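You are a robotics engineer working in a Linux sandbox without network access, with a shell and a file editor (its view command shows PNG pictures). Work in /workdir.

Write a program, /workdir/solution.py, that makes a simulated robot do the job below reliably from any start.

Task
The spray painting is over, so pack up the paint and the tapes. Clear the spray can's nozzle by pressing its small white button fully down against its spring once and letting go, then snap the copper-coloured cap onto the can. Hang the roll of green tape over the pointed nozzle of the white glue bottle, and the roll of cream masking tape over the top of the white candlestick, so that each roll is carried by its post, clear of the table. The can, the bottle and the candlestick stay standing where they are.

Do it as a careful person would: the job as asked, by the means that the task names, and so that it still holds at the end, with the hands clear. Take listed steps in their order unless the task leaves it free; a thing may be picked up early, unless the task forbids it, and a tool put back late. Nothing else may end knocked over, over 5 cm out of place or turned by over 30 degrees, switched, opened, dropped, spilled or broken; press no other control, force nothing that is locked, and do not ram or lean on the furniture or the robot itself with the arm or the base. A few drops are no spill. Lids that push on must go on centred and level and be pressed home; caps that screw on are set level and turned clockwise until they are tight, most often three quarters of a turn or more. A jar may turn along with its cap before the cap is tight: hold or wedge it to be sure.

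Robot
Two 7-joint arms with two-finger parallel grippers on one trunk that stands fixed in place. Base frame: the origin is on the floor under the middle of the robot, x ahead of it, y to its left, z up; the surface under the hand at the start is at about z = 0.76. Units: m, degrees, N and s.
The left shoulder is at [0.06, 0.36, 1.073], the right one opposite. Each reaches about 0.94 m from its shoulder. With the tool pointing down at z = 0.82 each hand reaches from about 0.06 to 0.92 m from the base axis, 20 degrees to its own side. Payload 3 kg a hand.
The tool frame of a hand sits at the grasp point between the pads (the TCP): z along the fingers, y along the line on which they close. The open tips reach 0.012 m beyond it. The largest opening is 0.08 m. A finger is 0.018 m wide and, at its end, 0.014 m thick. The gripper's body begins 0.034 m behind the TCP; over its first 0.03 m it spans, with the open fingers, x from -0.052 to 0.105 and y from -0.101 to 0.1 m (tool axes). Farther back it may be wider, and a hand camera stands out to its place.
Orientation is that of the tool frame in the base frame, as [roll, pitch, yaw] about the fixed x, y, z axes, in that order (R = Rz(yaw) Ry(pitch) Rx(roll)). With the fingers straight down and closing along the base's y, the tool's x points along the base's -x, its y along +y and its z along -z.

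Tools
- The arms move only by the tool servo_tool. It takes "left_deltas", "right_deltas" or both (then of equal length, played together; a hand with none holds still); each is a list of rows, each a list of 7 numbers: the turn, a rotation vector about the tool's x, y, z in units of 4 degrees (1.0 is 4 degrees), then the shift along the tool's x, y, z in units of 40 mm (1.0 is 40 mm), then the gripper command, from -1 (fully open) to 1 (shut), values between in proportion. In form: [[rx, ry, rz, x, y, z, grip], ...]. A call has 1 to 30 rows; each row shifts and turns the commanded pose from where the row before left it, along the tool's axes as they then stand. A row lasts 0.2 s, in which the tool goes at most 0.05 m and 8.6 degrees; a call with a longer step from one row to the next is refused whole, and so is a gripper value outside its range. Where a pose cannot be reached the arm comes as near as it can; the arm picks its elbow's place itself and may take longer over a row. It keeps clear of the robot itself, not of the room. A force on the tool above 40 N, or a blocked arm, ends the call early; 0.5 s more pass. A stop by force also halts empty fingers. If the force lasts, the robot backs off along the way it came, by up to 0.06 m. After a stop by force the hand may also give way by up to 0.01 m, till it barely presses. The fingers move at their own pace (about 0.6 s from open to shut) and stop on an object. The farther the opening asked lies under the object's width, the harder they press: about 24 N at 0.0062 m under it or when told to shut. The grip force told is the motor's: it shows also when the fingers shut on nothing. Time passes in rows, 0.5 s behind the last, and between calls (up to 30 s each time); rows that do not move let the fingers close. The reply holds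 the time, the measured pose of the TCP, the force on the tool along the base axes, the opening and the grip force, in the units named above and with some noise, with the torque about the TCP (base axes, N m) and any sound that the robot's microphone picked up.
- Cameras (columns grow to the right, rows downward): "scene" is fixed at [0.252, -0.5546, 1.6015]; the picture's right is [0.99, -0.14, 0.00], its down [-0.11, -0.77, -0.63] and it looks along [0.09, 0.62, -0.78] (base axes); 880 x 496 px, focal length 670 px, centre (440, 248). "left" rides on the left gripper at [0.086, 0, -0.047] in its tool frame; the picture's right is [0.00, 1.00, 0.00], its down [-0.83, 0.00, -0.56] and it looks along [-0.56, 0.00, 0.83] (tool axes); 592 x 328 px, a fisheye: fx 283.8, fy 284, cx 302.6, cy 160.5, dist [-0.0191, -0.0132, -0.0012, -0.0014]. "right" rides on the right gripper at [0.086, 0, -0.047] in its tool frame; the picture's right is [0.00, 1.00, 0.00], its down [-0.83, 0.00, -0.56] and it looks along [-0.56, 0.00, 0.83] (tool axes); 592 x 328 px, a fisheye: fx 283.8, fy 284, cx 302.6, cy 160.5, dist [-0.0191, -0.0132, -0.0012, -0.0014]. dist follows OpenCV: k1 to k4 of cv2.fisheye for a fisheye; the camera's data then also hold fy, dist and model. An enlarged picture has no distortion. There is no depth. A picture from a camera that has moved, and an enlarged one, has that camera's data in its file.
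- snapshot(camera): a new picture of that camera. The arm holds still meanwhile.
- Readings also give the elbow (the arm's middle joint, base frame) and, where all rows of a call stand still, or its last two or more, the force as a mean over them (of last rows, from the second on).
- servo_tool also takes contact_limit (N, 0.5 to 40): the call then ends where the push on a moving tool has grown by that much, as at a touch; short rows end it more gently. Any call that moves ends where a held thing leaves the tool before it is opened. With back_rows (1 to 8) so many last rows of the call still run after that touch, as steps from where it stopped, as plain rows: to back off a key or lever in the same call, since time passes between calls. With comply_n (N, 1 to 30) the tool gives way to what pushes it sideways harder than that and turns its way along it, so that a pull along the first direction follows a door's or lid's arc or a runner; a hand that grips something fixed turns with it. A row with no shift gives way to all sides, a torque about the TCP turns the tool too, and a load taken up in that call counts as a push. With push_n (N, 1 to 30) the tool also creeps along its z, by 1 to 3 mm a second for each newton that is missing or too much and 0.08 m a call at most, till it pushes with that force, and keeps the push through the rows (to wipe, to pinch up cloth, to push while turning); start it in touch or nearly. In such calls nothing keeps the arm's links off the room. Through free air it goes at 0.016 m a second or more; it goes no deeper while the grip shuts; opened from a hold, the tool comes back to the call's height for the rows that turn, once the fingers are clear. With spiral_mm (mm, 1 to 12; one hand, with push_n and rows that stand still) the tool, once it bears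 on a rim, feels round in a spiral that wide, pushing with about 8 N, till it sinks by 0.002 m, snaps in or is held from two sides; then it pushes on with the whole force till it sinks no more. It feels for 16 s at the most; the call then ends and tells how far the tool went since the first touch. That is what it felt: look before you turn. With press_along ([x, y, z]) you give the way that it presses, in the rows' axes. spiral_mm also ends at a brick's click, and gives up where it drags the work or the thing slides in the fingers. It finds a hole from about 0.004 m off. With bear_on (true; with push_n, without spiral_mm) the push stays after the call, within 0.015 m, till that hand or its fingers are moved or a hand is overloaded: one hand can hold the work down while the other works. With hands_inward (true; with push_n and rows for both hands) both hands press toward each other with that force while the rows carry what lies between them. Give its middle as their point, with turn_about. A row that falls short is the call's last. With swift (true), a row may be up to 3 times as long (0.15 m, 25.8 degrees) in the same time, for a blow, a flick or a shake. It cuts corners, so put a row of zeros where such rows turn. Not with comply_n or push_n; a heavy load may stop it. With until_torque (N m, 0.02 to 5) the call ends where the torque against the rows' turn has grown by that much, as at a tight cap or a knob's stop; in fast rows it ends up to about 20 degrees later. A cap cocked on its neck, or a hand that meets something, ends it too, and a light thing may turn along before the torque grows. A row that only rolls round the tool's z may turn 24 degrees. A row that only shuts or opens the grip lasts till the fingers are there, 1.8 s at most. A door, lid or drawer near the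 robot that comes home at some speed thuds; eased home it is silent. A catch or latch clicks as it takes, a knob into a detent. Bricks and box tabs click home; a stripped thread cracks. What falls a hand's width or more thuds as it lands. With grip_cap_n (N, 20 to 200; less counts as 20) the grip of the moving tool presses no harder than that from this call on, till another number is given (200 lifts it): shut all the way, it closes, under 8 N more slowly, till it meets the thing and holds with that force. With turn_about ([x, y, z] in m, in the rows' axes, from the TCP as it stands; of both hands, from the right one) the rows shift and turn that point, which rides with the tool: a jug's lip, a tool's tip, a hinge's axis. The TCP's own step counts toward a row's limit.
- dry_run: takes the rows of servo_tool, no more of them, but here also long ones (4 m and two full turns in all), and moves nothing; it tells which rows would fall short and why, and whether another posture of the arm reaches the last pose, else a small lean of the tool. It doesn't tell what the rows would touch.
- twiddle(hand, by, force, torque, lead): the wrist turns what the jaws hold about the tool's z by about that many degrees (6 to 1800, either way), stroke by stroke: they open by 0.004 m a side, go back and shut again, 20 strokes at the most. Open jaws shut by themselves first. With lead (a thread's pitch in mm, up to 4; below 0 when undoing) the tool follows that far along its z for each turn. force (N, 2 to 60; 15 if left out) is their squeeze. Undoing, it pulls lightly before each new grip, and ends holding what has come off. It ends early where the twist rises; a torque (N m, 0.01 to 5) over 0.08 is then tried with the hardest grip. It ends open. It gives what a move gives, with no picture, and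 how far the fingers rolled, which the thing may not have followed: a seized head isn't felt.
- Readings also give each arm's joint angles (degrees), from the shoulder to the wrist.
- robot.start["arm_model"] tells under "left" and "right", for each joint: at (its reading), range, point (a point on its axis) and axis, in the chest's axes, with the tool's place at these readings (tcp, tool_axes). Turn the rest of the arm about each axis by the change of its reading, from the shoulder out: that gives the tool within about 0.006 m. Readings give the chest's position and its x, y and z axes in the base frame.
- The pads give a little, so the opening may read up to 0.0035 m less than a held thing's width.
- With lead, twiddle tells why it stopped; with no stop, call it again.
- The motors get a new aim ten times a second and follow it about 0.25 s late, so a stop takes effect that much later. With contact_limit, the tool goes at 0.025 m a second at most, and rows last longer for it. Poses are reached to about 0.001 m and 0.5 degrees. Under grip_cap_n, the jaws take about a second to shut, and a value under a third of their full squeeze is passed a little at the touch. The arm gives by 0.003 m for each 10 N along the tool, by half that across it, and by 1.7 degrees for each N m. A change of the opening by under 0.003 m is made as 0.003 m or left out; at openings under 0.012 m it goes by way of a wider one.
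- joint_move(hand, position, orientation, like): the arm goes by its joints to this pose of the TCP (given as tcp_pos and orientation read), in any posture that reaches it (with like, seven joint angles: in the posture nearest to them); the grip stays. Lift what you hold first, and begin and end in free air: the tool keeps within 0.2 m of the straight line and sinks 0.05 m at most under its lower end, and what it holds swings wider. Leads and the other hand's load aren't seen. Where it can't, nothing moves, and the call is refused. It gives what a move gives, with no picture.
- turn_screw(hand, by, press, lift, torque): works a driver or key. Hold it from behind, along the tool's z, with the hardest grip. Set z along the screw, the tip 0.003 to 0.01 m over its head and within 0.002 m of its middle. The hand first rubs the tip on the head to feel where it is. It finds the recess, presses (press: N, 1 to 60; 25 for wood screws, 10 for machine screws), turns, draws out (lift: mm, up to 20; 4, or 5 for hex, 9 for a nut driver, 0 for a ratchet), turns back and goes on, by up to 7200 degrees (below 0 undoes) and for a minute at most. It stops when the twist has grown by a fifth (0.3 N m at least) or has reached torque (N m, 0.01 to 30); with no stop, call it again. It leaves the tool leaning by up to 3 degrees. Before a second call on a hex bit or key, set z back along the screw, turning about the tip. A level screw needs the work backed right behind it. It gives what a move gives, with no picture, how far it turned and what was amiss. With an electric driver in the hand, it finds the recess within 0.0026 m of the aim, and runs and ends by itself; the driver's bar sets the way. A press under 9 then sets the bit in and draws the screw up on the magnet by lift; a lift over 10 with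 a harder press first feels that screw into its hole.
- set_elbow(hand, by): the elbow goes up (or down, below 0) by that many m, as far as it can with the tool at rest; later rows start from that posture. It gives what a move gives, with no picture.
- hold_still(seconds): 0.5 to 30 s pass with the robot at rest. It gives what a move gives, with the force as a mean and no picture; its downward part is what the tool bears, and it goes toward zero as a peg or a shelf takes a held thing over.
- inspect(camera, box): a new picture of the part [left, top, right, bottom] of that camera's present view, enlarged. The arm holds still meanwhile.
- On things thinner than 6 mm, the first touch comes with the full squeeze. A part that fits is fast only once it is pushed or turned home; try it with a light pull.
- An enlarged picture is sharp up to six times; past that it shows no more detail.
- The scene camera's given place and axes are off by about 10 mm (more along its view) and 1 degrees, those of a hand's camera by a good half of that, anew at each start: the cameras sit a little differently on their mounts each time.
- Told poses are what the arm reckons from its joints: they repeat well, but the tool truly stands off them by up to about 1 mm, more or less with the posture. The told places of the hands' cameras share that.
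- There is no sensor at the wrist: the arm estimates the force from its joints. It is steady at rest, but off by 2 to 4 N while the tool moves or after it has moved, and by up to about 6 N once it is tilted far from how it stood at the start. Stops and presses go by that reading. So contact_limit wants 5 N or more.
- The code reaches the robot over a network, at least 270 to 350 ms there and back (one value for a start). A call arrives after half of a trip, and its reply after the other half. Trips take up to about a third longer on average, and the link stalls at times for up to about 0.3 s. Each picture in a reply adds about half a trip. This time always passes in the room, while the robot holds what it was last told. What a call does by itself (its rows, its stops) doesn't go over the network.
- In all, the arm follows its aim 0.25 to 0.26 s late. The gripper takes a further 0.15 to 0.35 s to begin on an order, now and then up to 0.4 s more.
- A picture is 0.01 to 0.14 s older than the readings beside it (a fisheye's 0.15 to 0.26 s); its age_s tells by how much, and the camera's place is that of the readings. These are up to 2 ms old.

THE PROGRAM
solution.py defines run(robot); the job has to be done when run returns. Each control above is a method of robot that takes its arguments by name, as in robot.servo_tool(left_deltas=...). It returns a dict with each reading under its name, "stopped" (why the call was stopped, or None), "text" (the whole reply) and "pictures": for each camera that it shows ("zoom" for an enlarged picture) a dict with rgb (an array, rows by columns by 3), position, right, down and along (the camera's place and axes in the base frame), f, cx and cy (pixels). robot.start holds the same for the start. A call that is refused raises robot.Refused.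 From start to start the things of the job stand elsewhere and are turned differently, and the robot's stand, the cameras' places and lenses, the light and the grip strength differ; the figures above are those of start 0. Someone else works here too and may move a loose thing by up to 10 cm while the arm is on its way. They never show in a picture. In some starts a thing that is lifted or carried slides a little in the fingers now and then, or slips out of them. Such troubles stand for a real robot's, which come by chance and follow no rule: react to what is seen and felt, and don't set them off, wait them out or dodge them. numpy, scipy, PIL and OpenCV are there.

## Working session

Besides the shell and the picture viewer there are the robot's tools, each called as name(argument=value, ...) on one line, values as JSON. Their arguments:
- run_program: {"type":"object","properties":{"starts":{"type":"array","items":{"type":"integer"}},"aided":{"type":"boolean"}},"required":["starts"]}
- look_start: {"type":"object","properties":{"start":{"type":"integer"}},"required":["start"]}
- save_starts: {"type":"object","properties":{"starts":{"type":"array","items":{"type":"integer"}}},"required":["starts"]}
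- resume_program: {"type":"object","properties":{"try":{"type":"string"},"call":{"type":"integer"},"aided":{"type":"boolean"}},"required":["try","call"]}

Start 0 reads:
t: 0.0
left_tcp_pos: [0.5339, 0.1794, 1.1358]
left_orientation: [180.0, 0.1, -180.0]
left_contact_force: [0.0, 0.0, 0.0]
left_moment: [0.0, 0.0, 0.0]
left_grip_width: 0.08
left_gripper_force: 0.0
left_joint angles: [15.9, -9.4, 4.7, 119.6, 0.8, 69.7, 20.2]
left_elbow: [0.0869, 0.3451, 1.3979]
right_tcp_pos: [0.4942, -0.2219, 1.2052]
right_orientation: [180.0, 0.0, -180.0]
right_contact_force: [0.0, 0.0, 0.0]
right_moment: [0.0, 0.0, 0.0]
right_grip_width: 0.08
right_gripper_force: 0.1
right_joint angles: [7.0, -19.3, 9.0, 119.1, 3.0, 79.9, 15.0]
right_elbow: [0.031, -0.3501, 1.398]
chest position: [-0.0, -0.0, 1.0731]
chest axes: [[1.0, -0.0002, 0.0], [0.0002, 1.0, 0.0], [0.0, 0.0, 1.0]]
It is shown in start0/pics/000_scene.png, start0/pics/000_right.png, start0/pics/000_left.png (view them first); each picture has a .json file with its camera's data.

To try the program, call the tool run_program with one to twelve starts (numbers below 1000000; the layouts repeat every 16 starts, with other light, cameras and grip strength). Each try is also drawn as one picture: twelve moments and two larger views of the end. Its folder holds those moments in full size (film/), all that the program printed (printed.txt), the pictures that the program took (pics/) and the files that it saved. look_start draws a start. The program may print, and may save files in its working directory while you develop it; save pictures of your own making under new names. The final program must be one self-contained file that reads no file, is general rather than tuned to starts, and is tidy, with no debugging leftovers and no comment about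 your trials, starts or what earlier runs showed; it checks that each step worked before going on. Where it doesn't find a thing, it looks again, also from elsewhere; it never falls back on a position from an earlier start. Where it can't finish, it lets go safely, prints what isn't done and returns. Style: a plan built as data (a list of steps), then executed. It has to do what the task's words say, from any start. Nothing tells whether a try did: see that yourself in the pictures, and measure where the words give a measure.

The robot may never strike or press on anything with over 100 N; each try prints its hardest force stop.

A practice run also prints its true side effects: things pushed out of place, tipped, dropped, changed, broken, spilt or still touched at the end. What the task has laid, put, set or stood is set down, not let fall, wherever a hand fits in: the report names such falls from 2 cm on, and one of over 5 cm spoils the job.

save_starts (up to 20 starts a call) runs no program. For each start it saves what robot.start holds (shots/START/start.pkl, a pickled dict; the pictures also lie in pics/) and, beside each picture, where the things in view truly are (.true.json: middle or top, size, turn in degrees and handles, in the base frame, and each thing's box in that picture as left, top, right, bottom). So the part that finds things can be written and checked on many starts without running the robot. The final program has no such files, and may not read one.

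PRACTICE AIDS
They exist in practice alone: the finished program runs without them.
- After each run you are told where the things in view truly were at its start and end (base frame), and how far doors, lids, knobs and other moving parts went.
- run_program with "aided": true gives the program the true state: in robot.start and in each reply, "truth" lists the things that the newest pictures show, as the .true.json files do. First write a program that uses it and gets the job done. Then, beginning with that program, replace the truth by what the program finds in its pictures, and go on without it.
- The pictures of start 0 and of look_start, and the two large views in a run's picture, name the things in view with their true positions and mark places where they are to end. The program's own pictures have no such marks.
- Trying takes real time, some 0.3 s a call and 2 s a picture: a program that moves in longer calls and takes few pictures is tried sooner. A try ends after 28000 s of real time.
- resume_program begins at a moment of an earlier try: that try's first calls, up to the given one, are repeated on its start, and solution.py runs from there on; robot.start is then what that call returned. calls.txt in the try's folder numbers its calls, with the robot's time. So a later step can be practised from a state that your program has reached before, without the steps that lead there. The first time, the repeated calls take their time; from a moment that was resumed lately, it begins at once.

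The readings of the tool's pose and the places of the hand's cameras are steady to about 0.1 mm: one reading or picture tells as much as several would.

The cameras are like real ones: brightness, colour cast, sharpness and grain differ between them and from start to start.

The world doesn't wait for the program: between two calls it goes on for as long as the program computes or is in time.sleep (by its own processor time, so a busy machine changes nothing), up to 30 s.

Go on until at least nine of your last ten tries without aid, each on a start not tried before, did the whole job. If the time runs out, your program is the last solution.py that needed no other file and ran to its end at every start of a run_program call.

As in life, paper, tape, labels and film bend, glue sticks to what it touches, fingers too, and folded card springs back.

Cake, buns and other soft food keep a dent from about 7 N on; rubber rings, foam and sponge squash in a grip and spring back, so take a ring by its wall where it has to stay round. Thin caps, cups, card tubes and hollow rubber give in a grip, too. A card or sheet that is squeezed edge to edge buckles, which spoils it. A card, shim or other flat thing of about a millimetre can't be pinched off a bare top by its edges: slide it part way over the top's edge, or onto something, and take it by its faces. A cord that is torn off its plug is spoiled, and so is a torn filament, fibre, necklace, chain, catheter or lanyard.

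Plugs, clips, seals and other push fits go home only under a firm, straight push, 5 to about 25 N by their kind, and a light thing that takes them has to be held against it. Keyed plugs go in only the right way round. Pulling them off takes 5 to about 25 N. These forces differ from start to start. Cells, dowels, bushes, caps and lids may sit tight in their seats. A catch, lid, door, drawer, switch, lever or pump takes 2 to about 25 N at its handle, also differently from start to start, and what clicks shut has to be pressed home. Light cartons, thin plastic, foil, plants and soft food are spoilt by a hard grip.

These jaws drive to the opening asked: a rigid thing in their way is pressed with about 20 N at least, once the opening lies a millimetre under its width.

```bash
cd /workdir; ls -laR . | head -50; cat start0/pics/*.json; nproc; free -g; python3 -c "import numpy, scipy, cv2, PIL; print(numpy.__version__, scipy.__version__, cv2.__version__, PIL.__version__)"; python3 --version
```

```text
.:
total 16
drwxr-xr-x  4 agent agent 4096 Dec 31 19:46 .
drwxr-xr-x 22 root  root  4096 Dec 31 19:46 ..
drwxr-xr-x  2 agent agent 4096 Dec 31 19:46 pics
drwxr-xr-x  3 agent agent 4096 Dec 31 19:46 start0

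./pics:
total 8
drwxr-xr-x 2 agent agent 4096 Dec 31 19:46 .
drwxr-xr-x 4 agent agent 4096 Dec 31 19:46 ..

./start0:
total 12
drwxr-xr-x 3 agent agent 4096 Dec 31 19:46 .
drwxr-xr-x 4 agent agent 4096 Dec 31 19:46 ..
drwxr-xr-x 2 agent agent 4096 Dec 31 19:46 pics

./start0/pics:
total 1264
drwxr-xr-x 2 agent agent   4096 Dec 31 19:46 .
drwxr-xr-x 3 agent agent   4096 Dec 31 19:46 ..
-rw-r--r-- 1 agent agent    273 Jan  1  1970 000_left.json
-rw-r--r-- 1 agent agent 323487 Jan  1  1970 000_left.png
-rw-r--r-- 1 agent agent    272 Jan  1  1970 000_right.json
-rw-r--r-- 1 agent agent 291925 Jan  1  1970 000_right.png
-rw-r--r-- 1 agent agent    196 Jan  1  1970 000_scene.json
-rw-r--r-- 1 agent agent 651416 Jan  1  1970 000_scene.png
{"position": [0.4479, 0.1794, 1.1835], "right": [-0.0002, 1.0, -0.0008], "down": [0.8258, 0.0007, 0.564], "along": [0.564, -0.0006, -0.8258], "f": 283.8, "cx": 302.6, "cy": 160.5, "fy": 284.0, "dist": [-0.0191, -0.0132, -0.0012, -0.0014], "model": "fisheye", "age_s": 0.21}{"position": [0.4086, -0.2233, 1.2524], "right": [0.0003, 1.0, -0.0], "down": [0.8264, -0.0002, 0.563], "along": [0.563, -0.0003, -0.8265], "f": 283.8, "cx": 302.6, "cy": 160.5, "fy": 284.0, "dist": [-0.0191, -0.0132, -0.0012, -0.0014], "model": "fisheye", "age_s": 0.231}{"position": [0.252, -0.5546, 1.6015], "right": [0.99, -0.1412, 0.0], "down": [-0.1098, -0.7698, -0.6288], "along": [0.0888, 0.6225, -0.7776], "f": 670.4, "cx": 440.0, "cy": 248.0, "age_s": 0.045}2
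               total        used        free      shared  buff/cache   available
Mem:               3           0           3           0           0           3
Swap:              0           0           0
2.3.5 1.16.1 4.12.0 12.3.0
Python 3.13.15
```

View /workdir/start0/pics/000_scene.png

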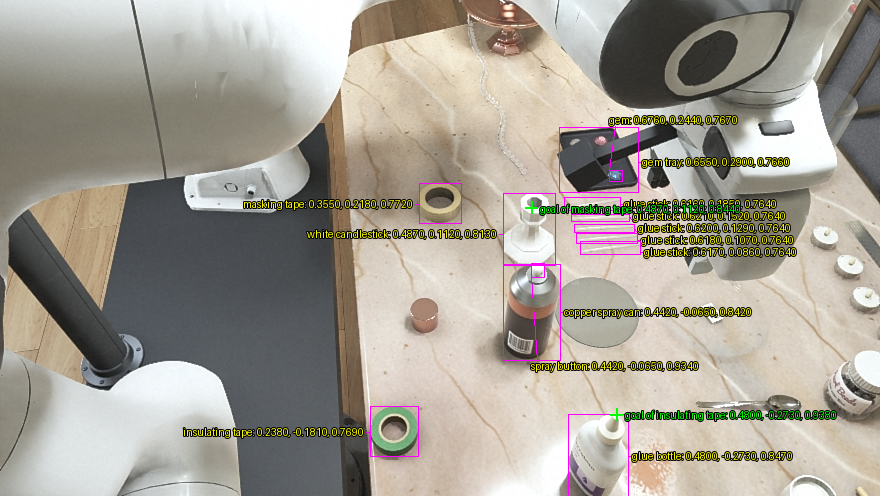

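View /workdir/start0/pics/000_right.png

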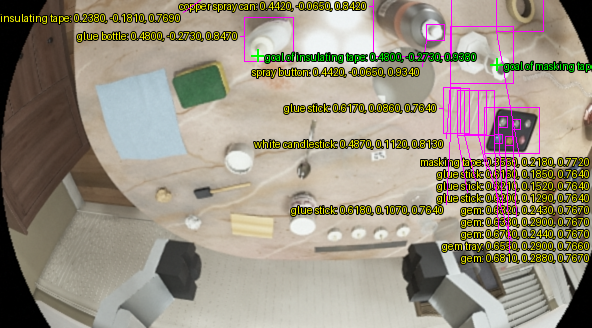

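View /workdir/start0/pics/000_left.png

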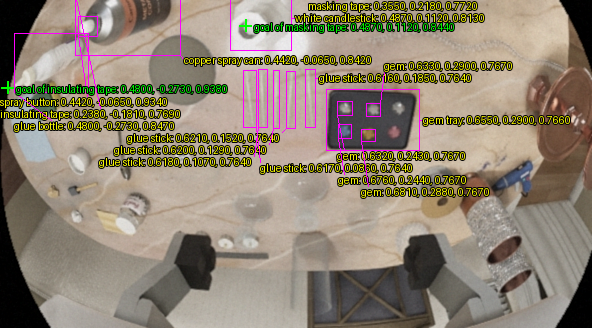

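save_starts(starts=[0,1,2,3,4,5,6,7,8,9,10,11,12,13,14,15])

```text
shots/0: start.pkl, pics/000_scene.true.json, pics/000_right.true.json, pics/000_left.true.json
shots/1: start.pkl, pics/000_scene.true.json, pics/000_right.true.json, pics/000_left.true.json
shots/2: start.pkl, pics/000_scene.true.json, pics/000_right.true.json, pics/000_left.true.json
shots/3: start.pkl, pics/000_scene.true.json, pics/000_right.true.json, pics/000_left.true.json
shots/4: start.pkl, pics/000_scene.true.json, pics/000_right.true.json, pics/000_left.true.json
shots/5: start.pkl, pics/000_scene.true.json, pics/000_right.true.json, pics/000_left.true.json
shots/6: start.pkl, pics/000_scene.true.json, pics/000_right.true.json, pics/000_left.true.json
shots/7: start.pkl, pics/000_scene.true.json, pics/000_right.true.json, pics/000_left.true.json
shots/8: start.pkl, pics/000_scene.true.json, pics/000_right.true.json, pics/000_left.true.json
shots/9: start.pkl, pics/000_scene.true.json, pics/000_right.true.json, pics/000_left.true.json
shots/10: start.pkl, pics/000_scene.true.json, pics/000_right.true.json, pics/000_left.true.json
shots/11: start.pkl, pics/000_scene.true.json, pics/000_right.true.json, pics/000_left.true.json
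shots/12: start.pkl, pics/000_scene.true.json, pics/000_right.true.json, pics/000_left.true.json
shots/13: start.pkl, pics/000_scene.true.json, pics/000_right.true.json, pics/000_left.true.json
shots/14: start.pkl, pics/000_scene.true.json, pics/000_right.true.json, pics/000_left.true.json
shots/15: start.pkl, pics/000_scene.true.json, pics/000_right.true.json, pics/000_left.true.json
```

```bash
cd /workdir; ls -R shots/0; cat shots/0/pics/000_scene.true.json; echo; cat shots/0/pics/000_left.true.json; python3 -c "
import pickle
d=pickle.load(open('shots/0/start.pkl','rb'))
for k,v in d.items():
    if k=='pictures':
        for c,p in v.items(): print(c,{a:(b if a!='rgb' else b.shape) for a,b in p.items()})
    else: print(k,':',v)
"
```

```text
shots/0:
pics
start.pkl

shots/0/pics:
000_left.json
000_left.png
000_left.true.json
000_right.json
000_right.png
000_right.true.json
000_scene.json
000_scene.png
000_scene.true.json
{"time_s": 0.0, "things": [{"name": "spray button", "centre": [0.442, -0.065, 0.934], "handles": [[0.442, -0.065, 0.941]], "moves": "slides", "axis": [0.0, 0.0, -1.0], "now": -0.0, "shut_open": [0.0, 0.003], "box": [531, 263, 544, 277]}, {"name": "copper spray can", "centre": [0.442, -0.065, 0.842], "size": [0.066, 0.066, 0.164], "yaw": -153.0, "tilt": 0, "foot_top_z": [0.76, 0.924], "box": [503, 264, 560, 360]}, {"name": "insulating tape", "centre": [0.238, -0.181, 0.769], "size": [0.062, 0.062, 0.019], "yaw": -76.0, "tilt": 0, "foot_top_z": [0.76, 0.779], "box": [370, 406, 418, 456]}, {"name": "glue bottle", "centre": [0.48, -0.273, 0.847], "size": [0.066, 0.042, 0.175], "yaw": -68.0, "tilt": 0, "foot_top_z": [0.76, 0.935], "box": [568, 414, 628, 496]}, {"name": "masking tape", "centre": [0.355, 0.218, 0.772], "size": [0.072, 0.072, 0.024], "yaw":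 37.0, "tilt": 0, "foot_top_z": [0.76, 0.784], "box": [419, 183, 461, 223]}, {"name": "white candlestick", "centre": [0.487, 0.112, 0.813], "size": [0.09, 0.09, 0.106], "yaw": 58.0, "tilt": 0, "foot_top_z": [0.76, 0.866], "box": [503, 193, 555, 265]}, {"name": "glue stick", "centre": [0.616, 0.185, 0.764], "size": [0.007, 0.007, 0.1], "yaw": -85.0, "tilt": 90, "foot_top_z": [0.759, 0.768], "box": [564, 197, 620, 210]}, {"name": "glue stick", "centre": [0.621, 0.152, 0.764], "size": [0.007, 0.007, 0.1], "yaw": -95.0, "tilt": 90, "foot_top_z": [0.759, 0.768], "box": [571, 214, 629, 221]}, {"name": "glue stick", "centre": [0.62, 0.129, 0.764], "size": [0.007, 0.007, 0.1], "yaw": -94.0, "tilt": 90, "foot_top_z": [0.759, 0.768], "box": [574, 224, 634, 232]}, {"name": "gem", "centre": [0.632, 0.243, 0.767], "size": [0.024, 0.025, 0.007], "yaw": -83.0, "tilt": 0, "foot_top_z": [0.764, 0.771]}, {"name": "glue stick", "centre": [0.618, 0.107, 0.764], "size": [0.007, 0.007, 0.1], "yaw": -91.0, "tilt": 90, "foot_top_z": [0.759, 0.768], "box": [576, 233, 637, 243]}, {"name": "glue stick", "centre": [0.617, 0.086, 0.764], "size": [0.007, 0.007, 0.1], "yaw": -88.0, "tilt": 90, "foot_top_z": [0.759, 0.768], "box": [580, 241, 640, 254]}, {"name": "gem", "centre": [0.633, 0.29, 0.767], "size": [0.024, 0.025, 0.007], "yaw": -126.0, "tilt": 0, "foot_top_z": [0.764, 0.771]}, {"name": "gem", "centre": [0.676, 0.244, 0.767], "size": [0.024, 0.025, 0.007], "yaw": -85.0, "tilt": 0, "foot_top_z": [0.764, 0.771], "box": [609, 170, 622, 181]}, {"name": "gem tray", "centre": [0.655, 0.29, 0.766], "size": [0.15, 0.11, 0.012], "yaw": -90.0, "tilt": 0, "foot_top_z": [0.76, 0.772], "box": [559, 127, 638, 192]}, {"name": "gem", "centre": [0.681, 0.288, 0.767], "size": [0.024, 0.025, 0.007], "yaw": -125.0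, "tilt": 0, "foot_top_z": [0.764, 0.771]}]}
{"time_s": 0.0, "things": [{"name": "spray button", "centre": [0.442, -0.065, 0.934], "handles": [[0.442, -0.065, 0.941]], "moves": "slides", "axis": [0.0, 0.0, -1.0], "now": -0.0, "shut_open": [0.0, 0.003], "box": [78, 16, 97, 36]}, {"name": "copper spray can", "centre": [0.442, -0.065, 0.842], "size": [0.066, 0.066, 0.164], "yaw": -153.0, "tilt": 0, "foot_top_z": [0.76, 0.924], "box": [75, -27, 180, 55]}, {"name": "insulating tape", "centre": [0.238, -0.181, 0.769], "size": [0.062, 0.062, 0.019], "yaw": -76.0, "tilt": 0, "foot_top_z": [0.76, 0.779], "box": [67, -105, 134, -42]}, {"name": "glue bottle", "centre": [0.48, -0.273, 0.847], "size": [0.066, 0.042, 0.175], "yaw": -68.0, "tilt": 0, "foot_top_z": [0.76, 0.935], "box": [14, 33, 88, 92]}, {"name": "masking tape", "centre": [0.355, 0.218, 0.772], "size": [0.072, 0.072, 0.024], "yaw": 37.0, "tilt": 0, "foot_top_z": [0.76, 0.784], "box": [308, -88, 366, -38]}, {"name": "white candlestick", "centre": [0.487, 0.112, 0.813], "size": [0.09, 0.09, 0.106], "yaw": 58.0, "tilt": 0, "foot_top_z": [0.76, 0.866], "box": [230, -8, 291, 50]}, {"name": "glue stick", "centre": [0.616, 0.185, 0.764], "size": [0.007, 0.007, 0.1], "yaw": -85.0, "tilt": 90, "foot_top_z": [0.759, 0.768], "box": [305, 69, 315, 127]}, {"name": "glue stick", "centre": [0.621, 0.152, 0.764], "size": [0.007, 0.007, 0.1], "yaw": -95.0, "tilt": 90, "foot_top_z": [0.759, 0.768], "box": [286, 71, 295, 128]}, {"name": "glue stick", "centre": [0.62, 0.129, 0.764], "size": [0.007, 0.007, 0.1], "yaw": -94.0, "tilt": 90, "foot_top_z": [0.759, 0.768], "box": [273, 70, 279, 128]}, {"name": "gem", "centre": [0.632, 0.243, 0.767], "size": [0.024, 0.025, 0.007], "yaw": -83.0, "tilt": 0, "foot_top_z": [0.764, 0.771], "box": [337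, 101, 352, 115]}, {"name": "glue stick", "centre": [0.618, 0.107, 0.764], "size": [0.007, 0.007, 0.1], "yaw": -91.0, "tilt": 90, "foot_top_z": [0.759, 0.768], "box": [258, 69, 267, 127]}, {"name": "glue stick", "centre": [0.617, 0.086, 0.764], "size": [0.007, 0.007, 0.1], "yaw": -88.0, "tilt": 90, "foot_top_z": [0.759, 0.768], "box": [243, 70, 256, 127]}, {"name": "gem", "centre": [0.633, 0.29, 0.767], "size": [0.024, 0.025, 0.007], "yaw": -126.0, "tilt": 0, "foot_top_z": [0.764, 0.771], "box": [366, 103, 380, 116]}, {"name": "gem", "centre": [0.676, 0.244, 0.767], "size": [0.024, 0.025, 0.007], "yaw": -85.0, "tilt": 0, "foot_top_z": [0.764, 0.771], "box": [338, 124, 351, 138]}, {"name": "gem tray", "centre": [0.655, 0.29, 0.766], "size": [0.15, 0.11, 0.012], "yaw": -90.0, "tilt": 0, "foot_top_z": [0.76, 0.772], "box": [326, 89, 419, 150]}, {"name": "gem", "centre": [0.681, 0.288, 0.767], "size": [0.024, 0.025, 0.007], "yaw": -125.0, "tilt": 0, "foot_top_z": [0.764, 0.771], "box": [361, 129, 375, 141]}]}stopped : None
text : t: 0.0
left_tcp_pos: [0.5339, 0.1794, 1.1358]
left_orientation: [180.0, 0.1, -180.0]
left_contact_force: [0.0, 0.0, 0.0]
left_moment: [0.0, 0.0, 0.0]
left_grip_width: 0.08
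left_gripper_force: 0.0
left_joint angles: [15.9, -9.4, 4.7, 119.6, 0.8, 69.7, 20.2]
left_elbow: [0.0869, 0.3451, 1.3979]
right_tcp_pos: [0.4942, -0.2219, 1.2052]
right_orientation: [180.0, 0.0, -180.0]
right_contact_force: [0.0, 0.0, 0.0]
right_moment: [0.0, 0.0, 0.0]
right_grip_width: 0.08
right_gripper_force: 0.1
right_joint angles: [7.0, -19.3, 9.0, 119.1, 3.0, 79.9, 15.0]
right_elbow: [0.031, -0.3501, 1.398]
chest position: [-0.0, -0.0, 1.0731]
chest axes: [[1.0, -0.0002, 0.0], [0.0002, 1.0, 0.0], [0.0, 0.0, 1.0]]
t : 0.0
left_tcp_pos : [0.5339, 0.1794, 1.1358]
left_orientation : [180.0, 0.1, -180.0]
left_contact_force : [0.0, 0.0, 0.0]
left_moment : [0.0, 0.0, 0.0]
left_grip_width : 0.08
left_gripper_force : 0.0
left_joint angles : [15.9, -9.4, 4.7, 119.6, 0.8, 69.7, 20.2]
left_elbow : [0.0869, 0.3451, 1.3979]
right_tcp_pos : [0.4942, -0.2219, 1.2052]
right_orientation : [180.0, 0.0, -180.0]
right_contact_force : [0.0, 0.0, 0.0]
right_moment : [0.0, 0.0, 0.0]
right_grip_width : 0.08
right_gripper_force : 0.1
right_joint angles : [7.0, -19.3, 9.0, 119.1, 3.0, 79.9, 15.0]
right_elbow : [0.031, -0.3501, 1.398]
chest position : [-0.0, -0.0, 1.0731]
chest axes : [[1.0, -0.0002, 0.0], [0.0002, 1.0, 0.0], [0.0, 0.0, 1.0]]
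scene {'position': array([ 0.252 , -0.5546,  1.6015]), 'right': array([ 0.99  , -0.1412,  0.    ]), 'down': array([-0.1098, -0.7698, -0.6288]), 'along': array([ 0.0888,  0.6225, -0.7776]), 'f': 670.4, 'cx': 440.0, 'cy': 248.0, 'age_s': 0.045, 'rgb': (496, 880, 3)}
right {'position': array([ 0.4086, -0.2233,  1.2524]), 'right': array([ 3.e-04,  1.e+00, -0.e+00]), 'down': array([ 8.264e-01, -2.000e-04,  5.630e-01]), 'along': array([ 5.630e-01, -3.000e-04, -8.265e-01]), 'f': 283.8, 'cx': 302.6, 'cy': 160.5, 'fy': 284.0, 'dist': array([-0.0191, -0.0132, -0.0012, -0.0014]), 'model': 'fisheye', 'age_s': 0.231, 'rgb': (328, 592, 3)}
left {'position': array([0.4479, 0.1794, 1.1835]), 'right': array([-2.e-04,  1.e+00, -8.e-04]), 'down': array([8.258e-01, 7.000e-04, 5.640e-01]), 'along': array([ 5.640e-01, -6.000e-04, -8.258e-01]), 'f': 283.8, 'cx': 302.6, 'cy': 160.5, 'fy': 284.0, 'dist': array([-0.0191, -0.0132, -0.0012, -0.0014]), 'model': 'fisheye', 'age_s': 0.21, 'rgb': (328, 592, 3)}
arm_model : {'left': {'at': [15.92, -9.38, 4.65, 119.6, 0.82, 69.67, 20.24], 'range': [[-164.0, 164.0], [-99.0, 99.0], [-164.0, 164.0], [6.0, 174.0], [-164.0, 164.0], [-33.0, 179.0], [-209.0, 119.0]], 'point': [[0.06, 0.36, 0.0], [0.06, 0.36, 0.0], [0.0105, 0.3741, 0.3118], [0.0867, 0.3454, 0.3252], [0.4511, 0.2098, 0.2697], [0.4511, 0.2098, 0.2697], [0.5338, 0.1793, 0.1628]], 'axis': [[0.0, 0.0, -1.0], [0.2744, 0.9616, 0.0], [0.1567, -0.0447, -0.9866], [0.3505, 0.9365, 0.0132], [-0.8803, 0.3245, 0.3461], [0.3458, 0.9383, -0.0003], [-0.0011, 0.0007, 1.0]], 'slides': [False, False, False, False, False, False, False], 'tcp': [0.5339, 0.1793, 0.0628], 'tool_axes': [[-1.0, -0.0002, -0.0011], [-0.0002, 1.0, -0.0007], [0.0011, -0.0007, -1.0]]}, 'right': {'at': [6.95, -19.26, 9.04, 119.11, 3.02, 79.94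, 14.99], 'range': [[-164.0, 164.0], [-99.0, 99.0], [-164.0, 164.0], [6.0, 174.0], [-164.0, 164.0], [-33.0, 179.0], [-209.0, 119.0]], 'point': [[0.06, -0.36, 0.0], [0.06, -0.36, 0.0], [-0.0435, -0.3726, 0.2983], [0.0313, -0.3504, 0.3252], [0.4093, -0.2449, 0.3393], [0.4093, -0.2449, 0.3393], [0.4944, -0.2221, 0.2323]], 'axis': [[0.0, 0.0, 1.0], [-0.1211, 0.9926, 0.0], [-0.3275, -0.0399, 0.944], [-0.2668, 0.9623, -0.0518], [0.9512, 0.2544, -0.1746], [-0.2583, 0.9661, 0.0], [0.0001, 0.0001, -1.0]], 'slides': [False, False, False, False, False, False, False], 'tcp': [0.4944, -0.2221, 0.1323], 'tool_axes': [[-1.0, 0.0004, -0.0001], [0.0004, 1.0, 0.0001], [0.0001, 0.0001, -1.0]]}}
```

```bash
cd /workdir; mkdir -p dev; cat > dev/tab.py <<'E'
import json,pickle,sys,glob
for s in sorted(int(p.split('/')[-1]) for p in glob.glob('shots/*')):
    th={}
    for c in ['scene','left','right']:
        for t in json.load(open(f'shots/{s}/pics/000_{c}.true.json'))['things']:
            th[t['name']]=t
    d=pickle.load(open(f'shots/{s}/start.pkl','rb'))
    print(s,'L',d['left_tcp_pos'],d['left_orientation'],'R',d['right_tcp_pos'],d['right_orientation'],'cam',d['pictures']['scene']['position'], d['chest position'])
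    for n,t in th.items():
        if n in('gem','glue stick'): continue
        print('    ',n,t['centre'],t.get('size'),t.get('yaw'),t.get('foot_top_z'),t.get('handles',''),t.get('shut_open',''))
E
python3 dev/tab.py
python3 -c "
from PIL import Image
for k in range(4):
    W=Image.new('RGB',(1760,992))
    for i in range(4):
        W.paste(Image.open(f'shots/{k*4+i}/pics/000_scene.png'),((i%2)*880,(i//2)*496))
    W.save(f'dev/sheet{k}.png')
"
```

```text
0 L [0.5339, 0.1794, 1.1358] [180.0, 0.1, -180.0] R [0.4942, -0.2219, 1.2052] [180.0, 0.0, -180.0] cam [ 0.252  -0.5546  1.6015] [-0.0, -0.0, 1.0731]
     spray button [0.442, -0.065, 0.934] None None None [[0.442, -0.065, 0.941]] [0.0, 0.003]
     copper spray can [0.442, -0.065, 0.842] [0.066, 0.066, 0.164] -153.0 [0.76, 0.924]  
     insulating tape [0.238, -0.181, 0.769] [0.062, 0.062, 0.019] -76.0 [0.76, 0.779]  
     glue bottle [0.48, -0.273, 0.847] [0.066, 0.042, 0.175] -68.0 [0.76, 0.935]  
     masking tape [0.355, 0.218, 0.772] [0.072, 0.072, 0.024] 37.0 [0.76, 0.784]  
     white candlestick [0.487, 0.112, 0.813] [0.09, 0.09, 0.106] 58.0 [0.76, 0.866]  
     gem tray [0.655, 0.29, 0.766] [0.15, 0.11, 0.012] -90.0 [0.76, 0.772]  
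1 L [0.5228, 0.1836, 1.2269] [180.0, 0.0, -180.0] R [0.5827, -0.2219, 1.1474] [-180.0, 0.0, -180.0] cam [0.2738 0.5716 1.505 ] [-0.0, 0.0, 1.073]
     spray button [0.484, -0.032, 0.934] None None None [[0.484, -0.032, 0.941]] [0.0, 0.003]
     copper spray can [0.484, -0.032, 0.842] [0.066, 0.066, 0.164] 114.0 [0.76, 0.924]  
     insulating tape [0.381, -0.085, 0.769] [0.062, 0.062, 0.019] -73.0 [0.76, 0.779]  
     glue bottle [0.579, -0.164, 0.847] [0.066, 0.042, 0.175] -168.0 [0.76, 0.935]  
     masking tape [0.304, 0.147, 0.772] [0.072, 0.072, 0.024] 19.0 [0.76, 0.784]  
     white candlestick [0.52, 0.1, 0.813] [0.09, 0.09, 0.106] -90.0 [0.76, 0.866]  
     sponge [0.62, -0.41, 0.776] None None None  
     round mirror [0.61, -0.03, 0.761] [0.127, 0.127, 0.003] -90.0 [0.76, 0.763]  
     teaspoon [0.77, -0.21, 0.767] [0.14, 0.029, 0.014] -10.0 [0.76, 0.774] [[0.751, -0.207, 0.767]] 
     glaze pot [0.78, -0.35, 0.778] [0.056, 0.056, 0.036] -90.0 [0.76, 0.796]  
     lid [0.91, -0.22, 0.839] [0.054, 0.054, 0.015] -90.0 [0.831, 0.846]  
2 L [0.6468, 0.1615, 1.1741] [-180.0, 0.0, -180.0] R [0.5642, -0.3337, 1.2074] [-180.0, 0.0, 179.9] cam [ 0.2643 -0.7282  1.5352] [-0.0001, 0.0001, 1.0728]
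     spray button [0.487, -0.054, 0.934] None None None [[0.487, -0.054, 0.941]] [0.0, 0.003]
     copper spray can [0.487, -0.054, 0.842] [0.066, 0.066, 0.164] -161.0 [0.76, 0.924]  
     insulating tape [0.346, -0.277, 0.769] [0.062, 0.062, 0.019] -73.0 [0.76, 0.779]  
     glue bottle [0.528, -0.187, 0.847] [0.066, 0.042, 0.175] -56.0 [0.76, 0.935]  
     masking tape [0.412, 0.102, 0.772] [0.072, 0.072, 0.024] 78.0 [0.76, 0.784]  
     white candlestick [0.524, 0.084, 0.813] [0.09, 0.09, 0.106] -85.0 [0.76, 0.866]  
     gem tray [0.705, 0.24, 0.766] [0.15, 0.11, 0.012] -90.0 [0.76, 0.772]  
3 L [0.5483, 0.274, 1.1442] [-180.0, 0.0, 179.9] R [0.5954, -0.1971, 1.1742] [-180.0, 0.0, 180.0] cam [0.2053 1.0723 1.6454] [0.0, -0.0002, 1.0732]
     spray button [0.409, 0.042, 0.934] None None None [[0.409, 0.042, 0.941]] [0.0, 0.003]
     copper spray can [0.409, 0.042, 0.842] [0.066, 0.066, 0.164] 162.0 [0.76, 0.924]  
     insulating tape [0.311, -0.094, 0.769] [0.062, 0.062, 0.019] -149.0 [0.76, 0.779]  
     glue bottle [0.547, -0.183, 0.847] [0.066, 0.042, 0.175] 16.0 [0.76, 0.935]  
     masking tape [0.377, 0.292, 0.772] [0.072, 0.072, 0.024] 135.0 [0.76, 0.784]  
     white candlestick [0.47, 0.15, 0.813] [0.09, 0.09, 0.106] -90.0 [0.76, 0.866]  
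     gem tray [0.655, 0.34, 0.766] [0.15, 0.11, 0.012] -90.0 [0.76, 0.772]  
4 L [0.5641, 0.287, 1.2297] [-180.0, 0.0, 180.0] R [0.4712, -0.2348, 1.2254] [180.0, 0.0, -180.0] cam [0.4308 0.7276 1.4198] [-0.0, 0.0001, 1.0729]
     spray button [0.544, -0.022, 0.934] None None None [[0.544, -0.022, 0.941]] [0.0, 0.003]
     copper spray can [0.544, -0.022, 0.842] [0.066, 0.066, 0.164] 137.0 [0.76, 0.924]  
     insulating tape [0.496, -0.208, 0.769] [0.062, 0.062, 0.019] 67.0 [0.76, 0.779]  
     glue bottle [0.621, -0.145, 0.847] [0.066, 0.042, 0.175] 97.0 [0.76, 0.935]  
     masking tape [0.489, 0.231, 0.772] [0.072, 0.072, 0.024] 179.0 [0.76, 0.784]  
     white candlestick [0.581, 0.099, 0.813] [0.09, 0.09, 0.106] -97.0 [0.76, 0.866]  
5 L [0.6284, 0.1603, 1.2177] [180.0, 0.0, 180.0] R [0.5516, -0.3205, 1.1419] [180.0, -0.1, -179.9] cam [0.361  0.6514 1.4691] [-0.0002, 0.0001, 1.0728]
     spray button [0.432, -0.087, 0.934] None None None [[0.432, -0.087, 0.941]] [0.0, 0.003]
     copper spray can [0.432, -0.087, 0.842] [0.066, 0.066, 0.164] 94.0 [0.76, 0.924]  
     insulating tape [0.375, -0.23, 0.769] [0.062, 0.062, 0.019] 157.0 [0.76, 0.779]  
     glue bottle [0.549, -0.303, 0.847] [0.066, 0.042, 0.175] -73.0 [0.76, 0.935]  
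     masking tape [0.33, 0.15, 0.772] [0.072, 0.072, 0.024] -90.0 [0.76, 0.784]  
     white candlestick [0.47, 0.1, 0.813] [0.09, 0.09, 0.106] -90.0 [0.76, 0.866]  
     sponge [0.57, -0.41, 0.776] None None None  
     glaze pot [0.73, -0.35, 0.778] [0.056, 0.056, 0.036] -90.0 [0.76, 0.796]  
     teaspoon [0.72, -0.21, 0.767] [0.14, 0.029, 0.014] -10.0 [0.76, 0.774] [[0.701, -0.207, 0.767]] 
     lid [0.86, -0.22, 0.839] [0.054, 0.054, 0.015] -90.0 [0.831, 0.846]  
6 L [0.6417, 0.2784, 1.1301] [-180.0, 0.0, 180.0] R [0.5397, -0.1844, 1.1551] [-180.0, 0.0, 180.0] cam [0.4349 0.7422 1.4272] [0.0001, 0.0, 1.073]
     spray button [0.457, -0.052, 0.934] None None None [[0.457, -0.052, 0.941]] [0.0, 0.003]
     copper spray can [0.457, -0.052, 0.842] [0.066, 0.066, 0.164] -24.0 [0.76, 0.924]  
     insulating tape [0.336, -0.105, 0.769] [0.062, 0.062, 0.019] 65.0 [0.76, 0.779]  
     glue bottle [0.556, -0.096, 0.847] [0.066, 0.042, 0.175] -32.0 [0.76, 0.935]  
     masking tape [0.347, 0.255, 0.772] [0.072, 0.072, 0.024] -61.0 [0.76, 0.784]  
     white candlestick [0.546, 0.16, 0.813] [0.09, 0.09, 0.106] 103.0 [0.76, 0.866]  
     gem tray [0.705, 0.34, 0.766] [0.15, 0.11, 0.012] -90.0 [0.76, 0.772]  
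7 L [0.5425, 0.0989, 1.1795] [180.0, 0.0, 179.9] R [0.4248, -0.3771, 1.149] [180.0, 0.0, 180.0] cam [ 0.9718 -0.3775  1.4145] [-0.0001, -0.0, 1.0729]
     spray button [0.46, -0.159, 0.934] None None None [[0.46, -0.159, 0.941]] [0.0, 0.003]
     copper spray can [0.46, -0.159, 0.842] [0.066, 0.066, 0.164] 129.0 [0.76, 0.924]  
     insulating tape [0.28, -0.215, 0.769] [0.062, 0.062, 0.019] 81.0 [0.76, 0.779]  
     glue bottle [0.528, -0.339, 0.847] [0.066, 0.042, 0.175] -87.0 [0.76, 0.935]  
     masking tape [0.282, 0.085, 0.772] [0.072, 0.072, 0.024] -86.0 [0.76, 0.784]  
     white candlestick [0.537, 0.062, 0.813] [0.09, 0.09, 0.106] -65.0 [0.76, 0.866]  
     sponge [0.62, -0.46, 0.776] None None None  
8 L [0.5227, 0.2476, 1.213] [180.0, 0.0, 180.0] R [0.6031, -0.1372, 1.1458] [180.0, 0.0, 180.0] cam [0.9172 0.1362 1.5621] [-0.0, 0.0, 1.0731]
     spray button [0.452, 0.045, 0.934] None None None [[0.452, 0.045, 0.941]] [0.0, 0.003]
     copper spray can [0.452, 0.045, 0.842] [0.066, 0.066, 0.164] 151.0 [0.76, 0.924]  
     insulating tape [0.358, -0.139, 0.769] [0.062, 0.062, 0.019] 120.0 [0.76, 0.779]  
     glue bottle [0.549, -0.084, 0.847] [0.066, 0.042, 0.175] 137.0 [0.76, 0.935]  
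     masking tape [0.395, 0.306, 0.772] [0.072, 0.072, 0.024] -20.0 [0.76, 0.784]  
     white candlestick [0.52, 0.15, 0.813] [0.09, 0.09, 0.106] -90.0 [0.76, 0.866]  
     round mirror [0.61, 0.02, 0.761] [0.127, 0.127, 0.003] -90.0 [0.76, 0.763]  
     teaspoon [0.77, -0.16, 0.767] [0.14, 0.029, 0.014] -10.0 [0.76, 0.774] [[0.751, -0.157, 0.767]] 
     sponge [0.62, -0.36, 0.776] None None None  
     lid [0.91, -0.17, 0.839] [0.054, 0.054, 0.015] -90.0 [0.831, 0.846]  
     glass plate [0.78, -0.01, 0.769] [0.16, 0.16, 0.017] -90.0 [0.76, 0.777]  
     price sticker [0.78, -0.01, 0.765] [0.03, 0.02, 0.0] -75.0 [0.765, 0.766]  
     glaze pot [0.78, -0.3, 0.778] [0.056, 0.056, 0.036] -90.0 [0.76, 0.796]  
9 L [0.5239, 0.3305, 1.2238] [180.0, 0.1, -180.0] R [0.6305, -0.1335, 1.166] [180.0, 0.0, -180.0] cam [ 0.5861 -0.5554  1.4552] [-0.0, 0.0001, 1.0731]
     spray button [0.439, 0.017, 0.934] None None None [[0.439, 0.017, 0.941]] [0.0, 0.003]
     copper spray can [0.439, 0.017, 0.842] [0.066, 0.066, 0.164] 113.0 [0.76, 0.924]  
     insulating tape [0.346, -0.075, 0.769] [0.062, 0.062, 0.019] -100.0 [0.76, 0.779]  
     glue bottle [0.565, -0.12, 0.847] [0.066, 0.042, 0.175] -89.0 [0.76, 0.935]  
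     masking tape [0.307, 0.289, 0.772] [0.072, 0.072, 0.024] 77.0 [0.76, 0.784]  
     white candlestick [0.536, 0.162, 0.813] [0.09, 0.09, 0.106] -89.0 [0.76, 0.866]  
     lid [0.91, -0.17, 0.839] [0.054, 0.054, 0.015] -90.0 [0.831, 0.846]  
     teaspoon [0.77, -0.16, 0.767] [0.14, 0.029, 0.014] -10.0 [0.76, 0.774] [[0.751, -0.157, 0.767]] 
     round mirror [0.61, 0.02, 0.761] [0.127, 0.127, 0.003] -90.0 [0.76, 0.763]  
     glass plate [0.78, -0.01, 0.769] [0.16, 0.16, 0.017] -90.0 [0.76, 0.777]  
     price sticker [0.78, -0.01, 0.765] [0.03, 0.02, 0.0] -75.0 [0.765, 0.766]  
10 L [0.5522, 0.2015, 1.2136] [-180.0, 0.0, -180.0] R [0.609, -0.3153, 1.1382] [180.0, 0.0, 180.0] cam [1.0189 0.0934 1.4876] [0.0001, 0.0, 1.0731]
     spray button [0.548, -0.072, 0.934] None None None [[0.548, -0.072, 0.941]] [0.0, 0.003]
     copper spray can [0.548, -0.072, 0.842] [0.066, 0.066, 0.164] 21.0 [0.76, 0.924]  
     insulating tape [0.329, -0.238, 0.769] [0.062, 0.062, 0.019] 159.0 [0.76, 0.779]  
     glue bottle [0.606, -0.26, 0.847] [0.066, 0.042, 0.175] -10.0 [0.76, 0.935]  
     masking tape [0.442, 0.13, 0.772] [0.072, 0.072, 0.024] -32.0 [0.76, 0.784]  
     white candlestick [0.57, 0.1, 0.813] [0.09, 0.09, 0.106] -90.0 [0.76, 0.866]  
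     sponge [0.67, -0.41, 0.776] None None None  
     glaze pot [0.83, -0.35, 0.778] [0.056, 0.056, 0.036] -90.0 [0.76, 0.796]  
11 L [0.5402, 0.2287, 1.159] [-180.0, 0.0, 180.0] R [0.609, -0.2112, 1.1992] [180.0, 0.0, 179.9] cam [ 1.1191 -0.0514  1.9195] [0.0, -0.0001, 1.0729]
     spray button [0.38, -0.001, 0.934] None None None [[0.38, -0.001, 0.941]] [0.0, 0.003]
     copper spray can [0.38, -0.001, 0.842] [0.066, 0.066, 0.164] -122.0 [0.76, 0.924]  
     insulating tape [0.339, -0.115, 0.769] [0.062, 0.062, 0.019] -143.0 [0.76, 0.779]  
     glue bottle [0.523, -0.17, 0.847] [0.066, 0.042, 0.175] 10.0 [0.76, 0.935]  
     masking tape [0.323, 0.26, 0.772] [0.072, 0.072, 0.024] 159.0 [0.76, 0.784]  
     white candlestick [0.494, 0.122, 0.813] [0.09, 0.09, 0.106] -75.0 [0.76, 0.866]  
     gem tray [0.655, 0.29, 0.766] [0.15, 0.11, 0.012] -90.0 [0.76, 0.772]  
12 L [0.3329, 0.0435, 1.1743] [-180.0, 0.0, 179.9] R [0.4878, -0.2903, 1.2257] [-180.0, 0.0, -180.0] cam [0.3953 0.6224 1.4619] [-0.0001, -0.0, 1.0731]
     spray button [0.481, -0.135, 0.934] None None None [[0.481, -0.135, 0.941]] [0.0, 0.003]
     copper spray can [0.481, -0.135, 0.842] [0.066, 0.066, 0.164] 29.0 [0.76, 0.924]  
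     insulating tape [0.366, -0.21, 0.769] [0.062, 0.062, 0.019] -98.0 [0.76, 0.779]  
     glue bottle [0.589, -0.311, 0.847] [0.066, 0.042, 0.175] 89.0 [0.76, 0.935]  
     masking tape [0.453, 0.171, 0.772] [0.072, 0.072, 0.024] 116.0 [0.76, 0.784]  
     white candlestick [0.543, 0.039, 0.813] [0.09, 0.09, 0.106] -97.0 [0.76, 0.866]  
     spray can cap [0.35, -0.06, 0.777] [0.042, 0.041, 0.034] -90.0 [0.76, 0.794]  
13 L [0.6587, 0.1621, 1.2016] [180.0, 0.0, -180.0] R [0.4815, -0.2278, 1.2181] [-179.9, 0.0, 180.0] cam [ 0.1024 -0.647   1.4872] [-0.0001, -0.0001, 1.0731]
     spray button [0.434, -0.092, 0.934] None None None [[0.434, -0.092, 0.941]] [0.0, 0.003]
     copper spray can [0.434, -0.092, 0.842] [0.066, 0.066, 0.164] 91.0 [0.76, 0.924]  
     insulating tape [0.319, -0.251, 0.769] [0.062, 0.062, 0.019] 157.0 [0.76, 0.779]  
     glue bottle [0.532, -0.167, 0.847] [0.066, 0.042, 0.175] -53.0 [0.76, 0.935]  
     masking tape [0.336, 0.217, 0.772] [0.072, 0.072, 0.024] 144.0 [0.76, 0.784]  
     white candlestick [0.482, 0.095, 0.813] [0.09, 0.09, 0.106] 179.0 [0.76, 0.866]  
     glass candlestick [0.8, 0.18, 0.813] [0.09, 0.09, 0.106] -90.0 [0.76, 0.866]  
14 L [0.5176, 0.137, 1.2078] [180.0, 0.1, -180.0] R [0.4665, -0.3328, 1.2043] [180.0, 0.0, -180.0] cam [ 1.017  -0.0665  1.9197] [0.0001, 0.0001, 1.0728]
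     spray button [0.413, -0.117, 0.934] None None None [[0.413, -0.117, 0.941]] [0.0, 0.003]
     copper spray can [0.413, -0.117, 0.842] [0.066, 0.066, 0.164] -90.0 [0.76, 0.924]  
     insulating tape [0.344, -0.295, 0.769] [0.062, 0.062, 0.019] -116.0 [0.76, 0.779]  
     glue bottle [0.524, -0.294, 0.847] [0.066, 0.042, 0.175] -58.0 [0.76, 0.935]  
     masking tape [0.307, 0.162, 0.772] [0.072, 0.072, 0.024] -89.0 [0.76, 0.784]  
     white candlestick [0.52, 0.1, 0.813] [0.09, 0.09, 0.106] -90.0 [0.76, 0.866]  
15 L [0.5195, 0.2155, 1.2029] [-180.0, 0.0, 180.0] R [0.5782, -0.1781, 1.1642] [-180.0, 0.0, 179.9] cam [0.0714 0.661  1.4427] [0.0001, 0.0001, 1.0731]
     spray button [0.459, 0.002, 0.934] None None None [[0.459, 0.002, 0.941]] [0.0, 0.003]
     copper spray can [0.459, 0.002, 0.842] [0.066, 0.066, 0.164] -136.0 [0.76, 0.924]  
     insulating tape [0.388, -0.192, 0.769] [0.062, 0.062, 0.019] 148.0 [0.76, 0.779]  
     glue bottle [0.545, -0.168, 0.847] [0.066, 0.042, 0.175] 58.0 [0.76, 0.935]  
     masking tape [0.376, 0.268, 0.772] [0.072, 0.072, 0.024] -132.0 [0.76, 0.784]  
     white candlestick [0.535, 0.194, 0.813] [0.09, 0.09, 0.106] 179.0 [0.76, 0.866]  
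     sponge [0.62, -0.31, 0.776] None None None  
     glaze pot [0.78, -0.25, 0.778] [0.056, 0.056, 0.036] -90.0 [0.76, 0.796]  
```

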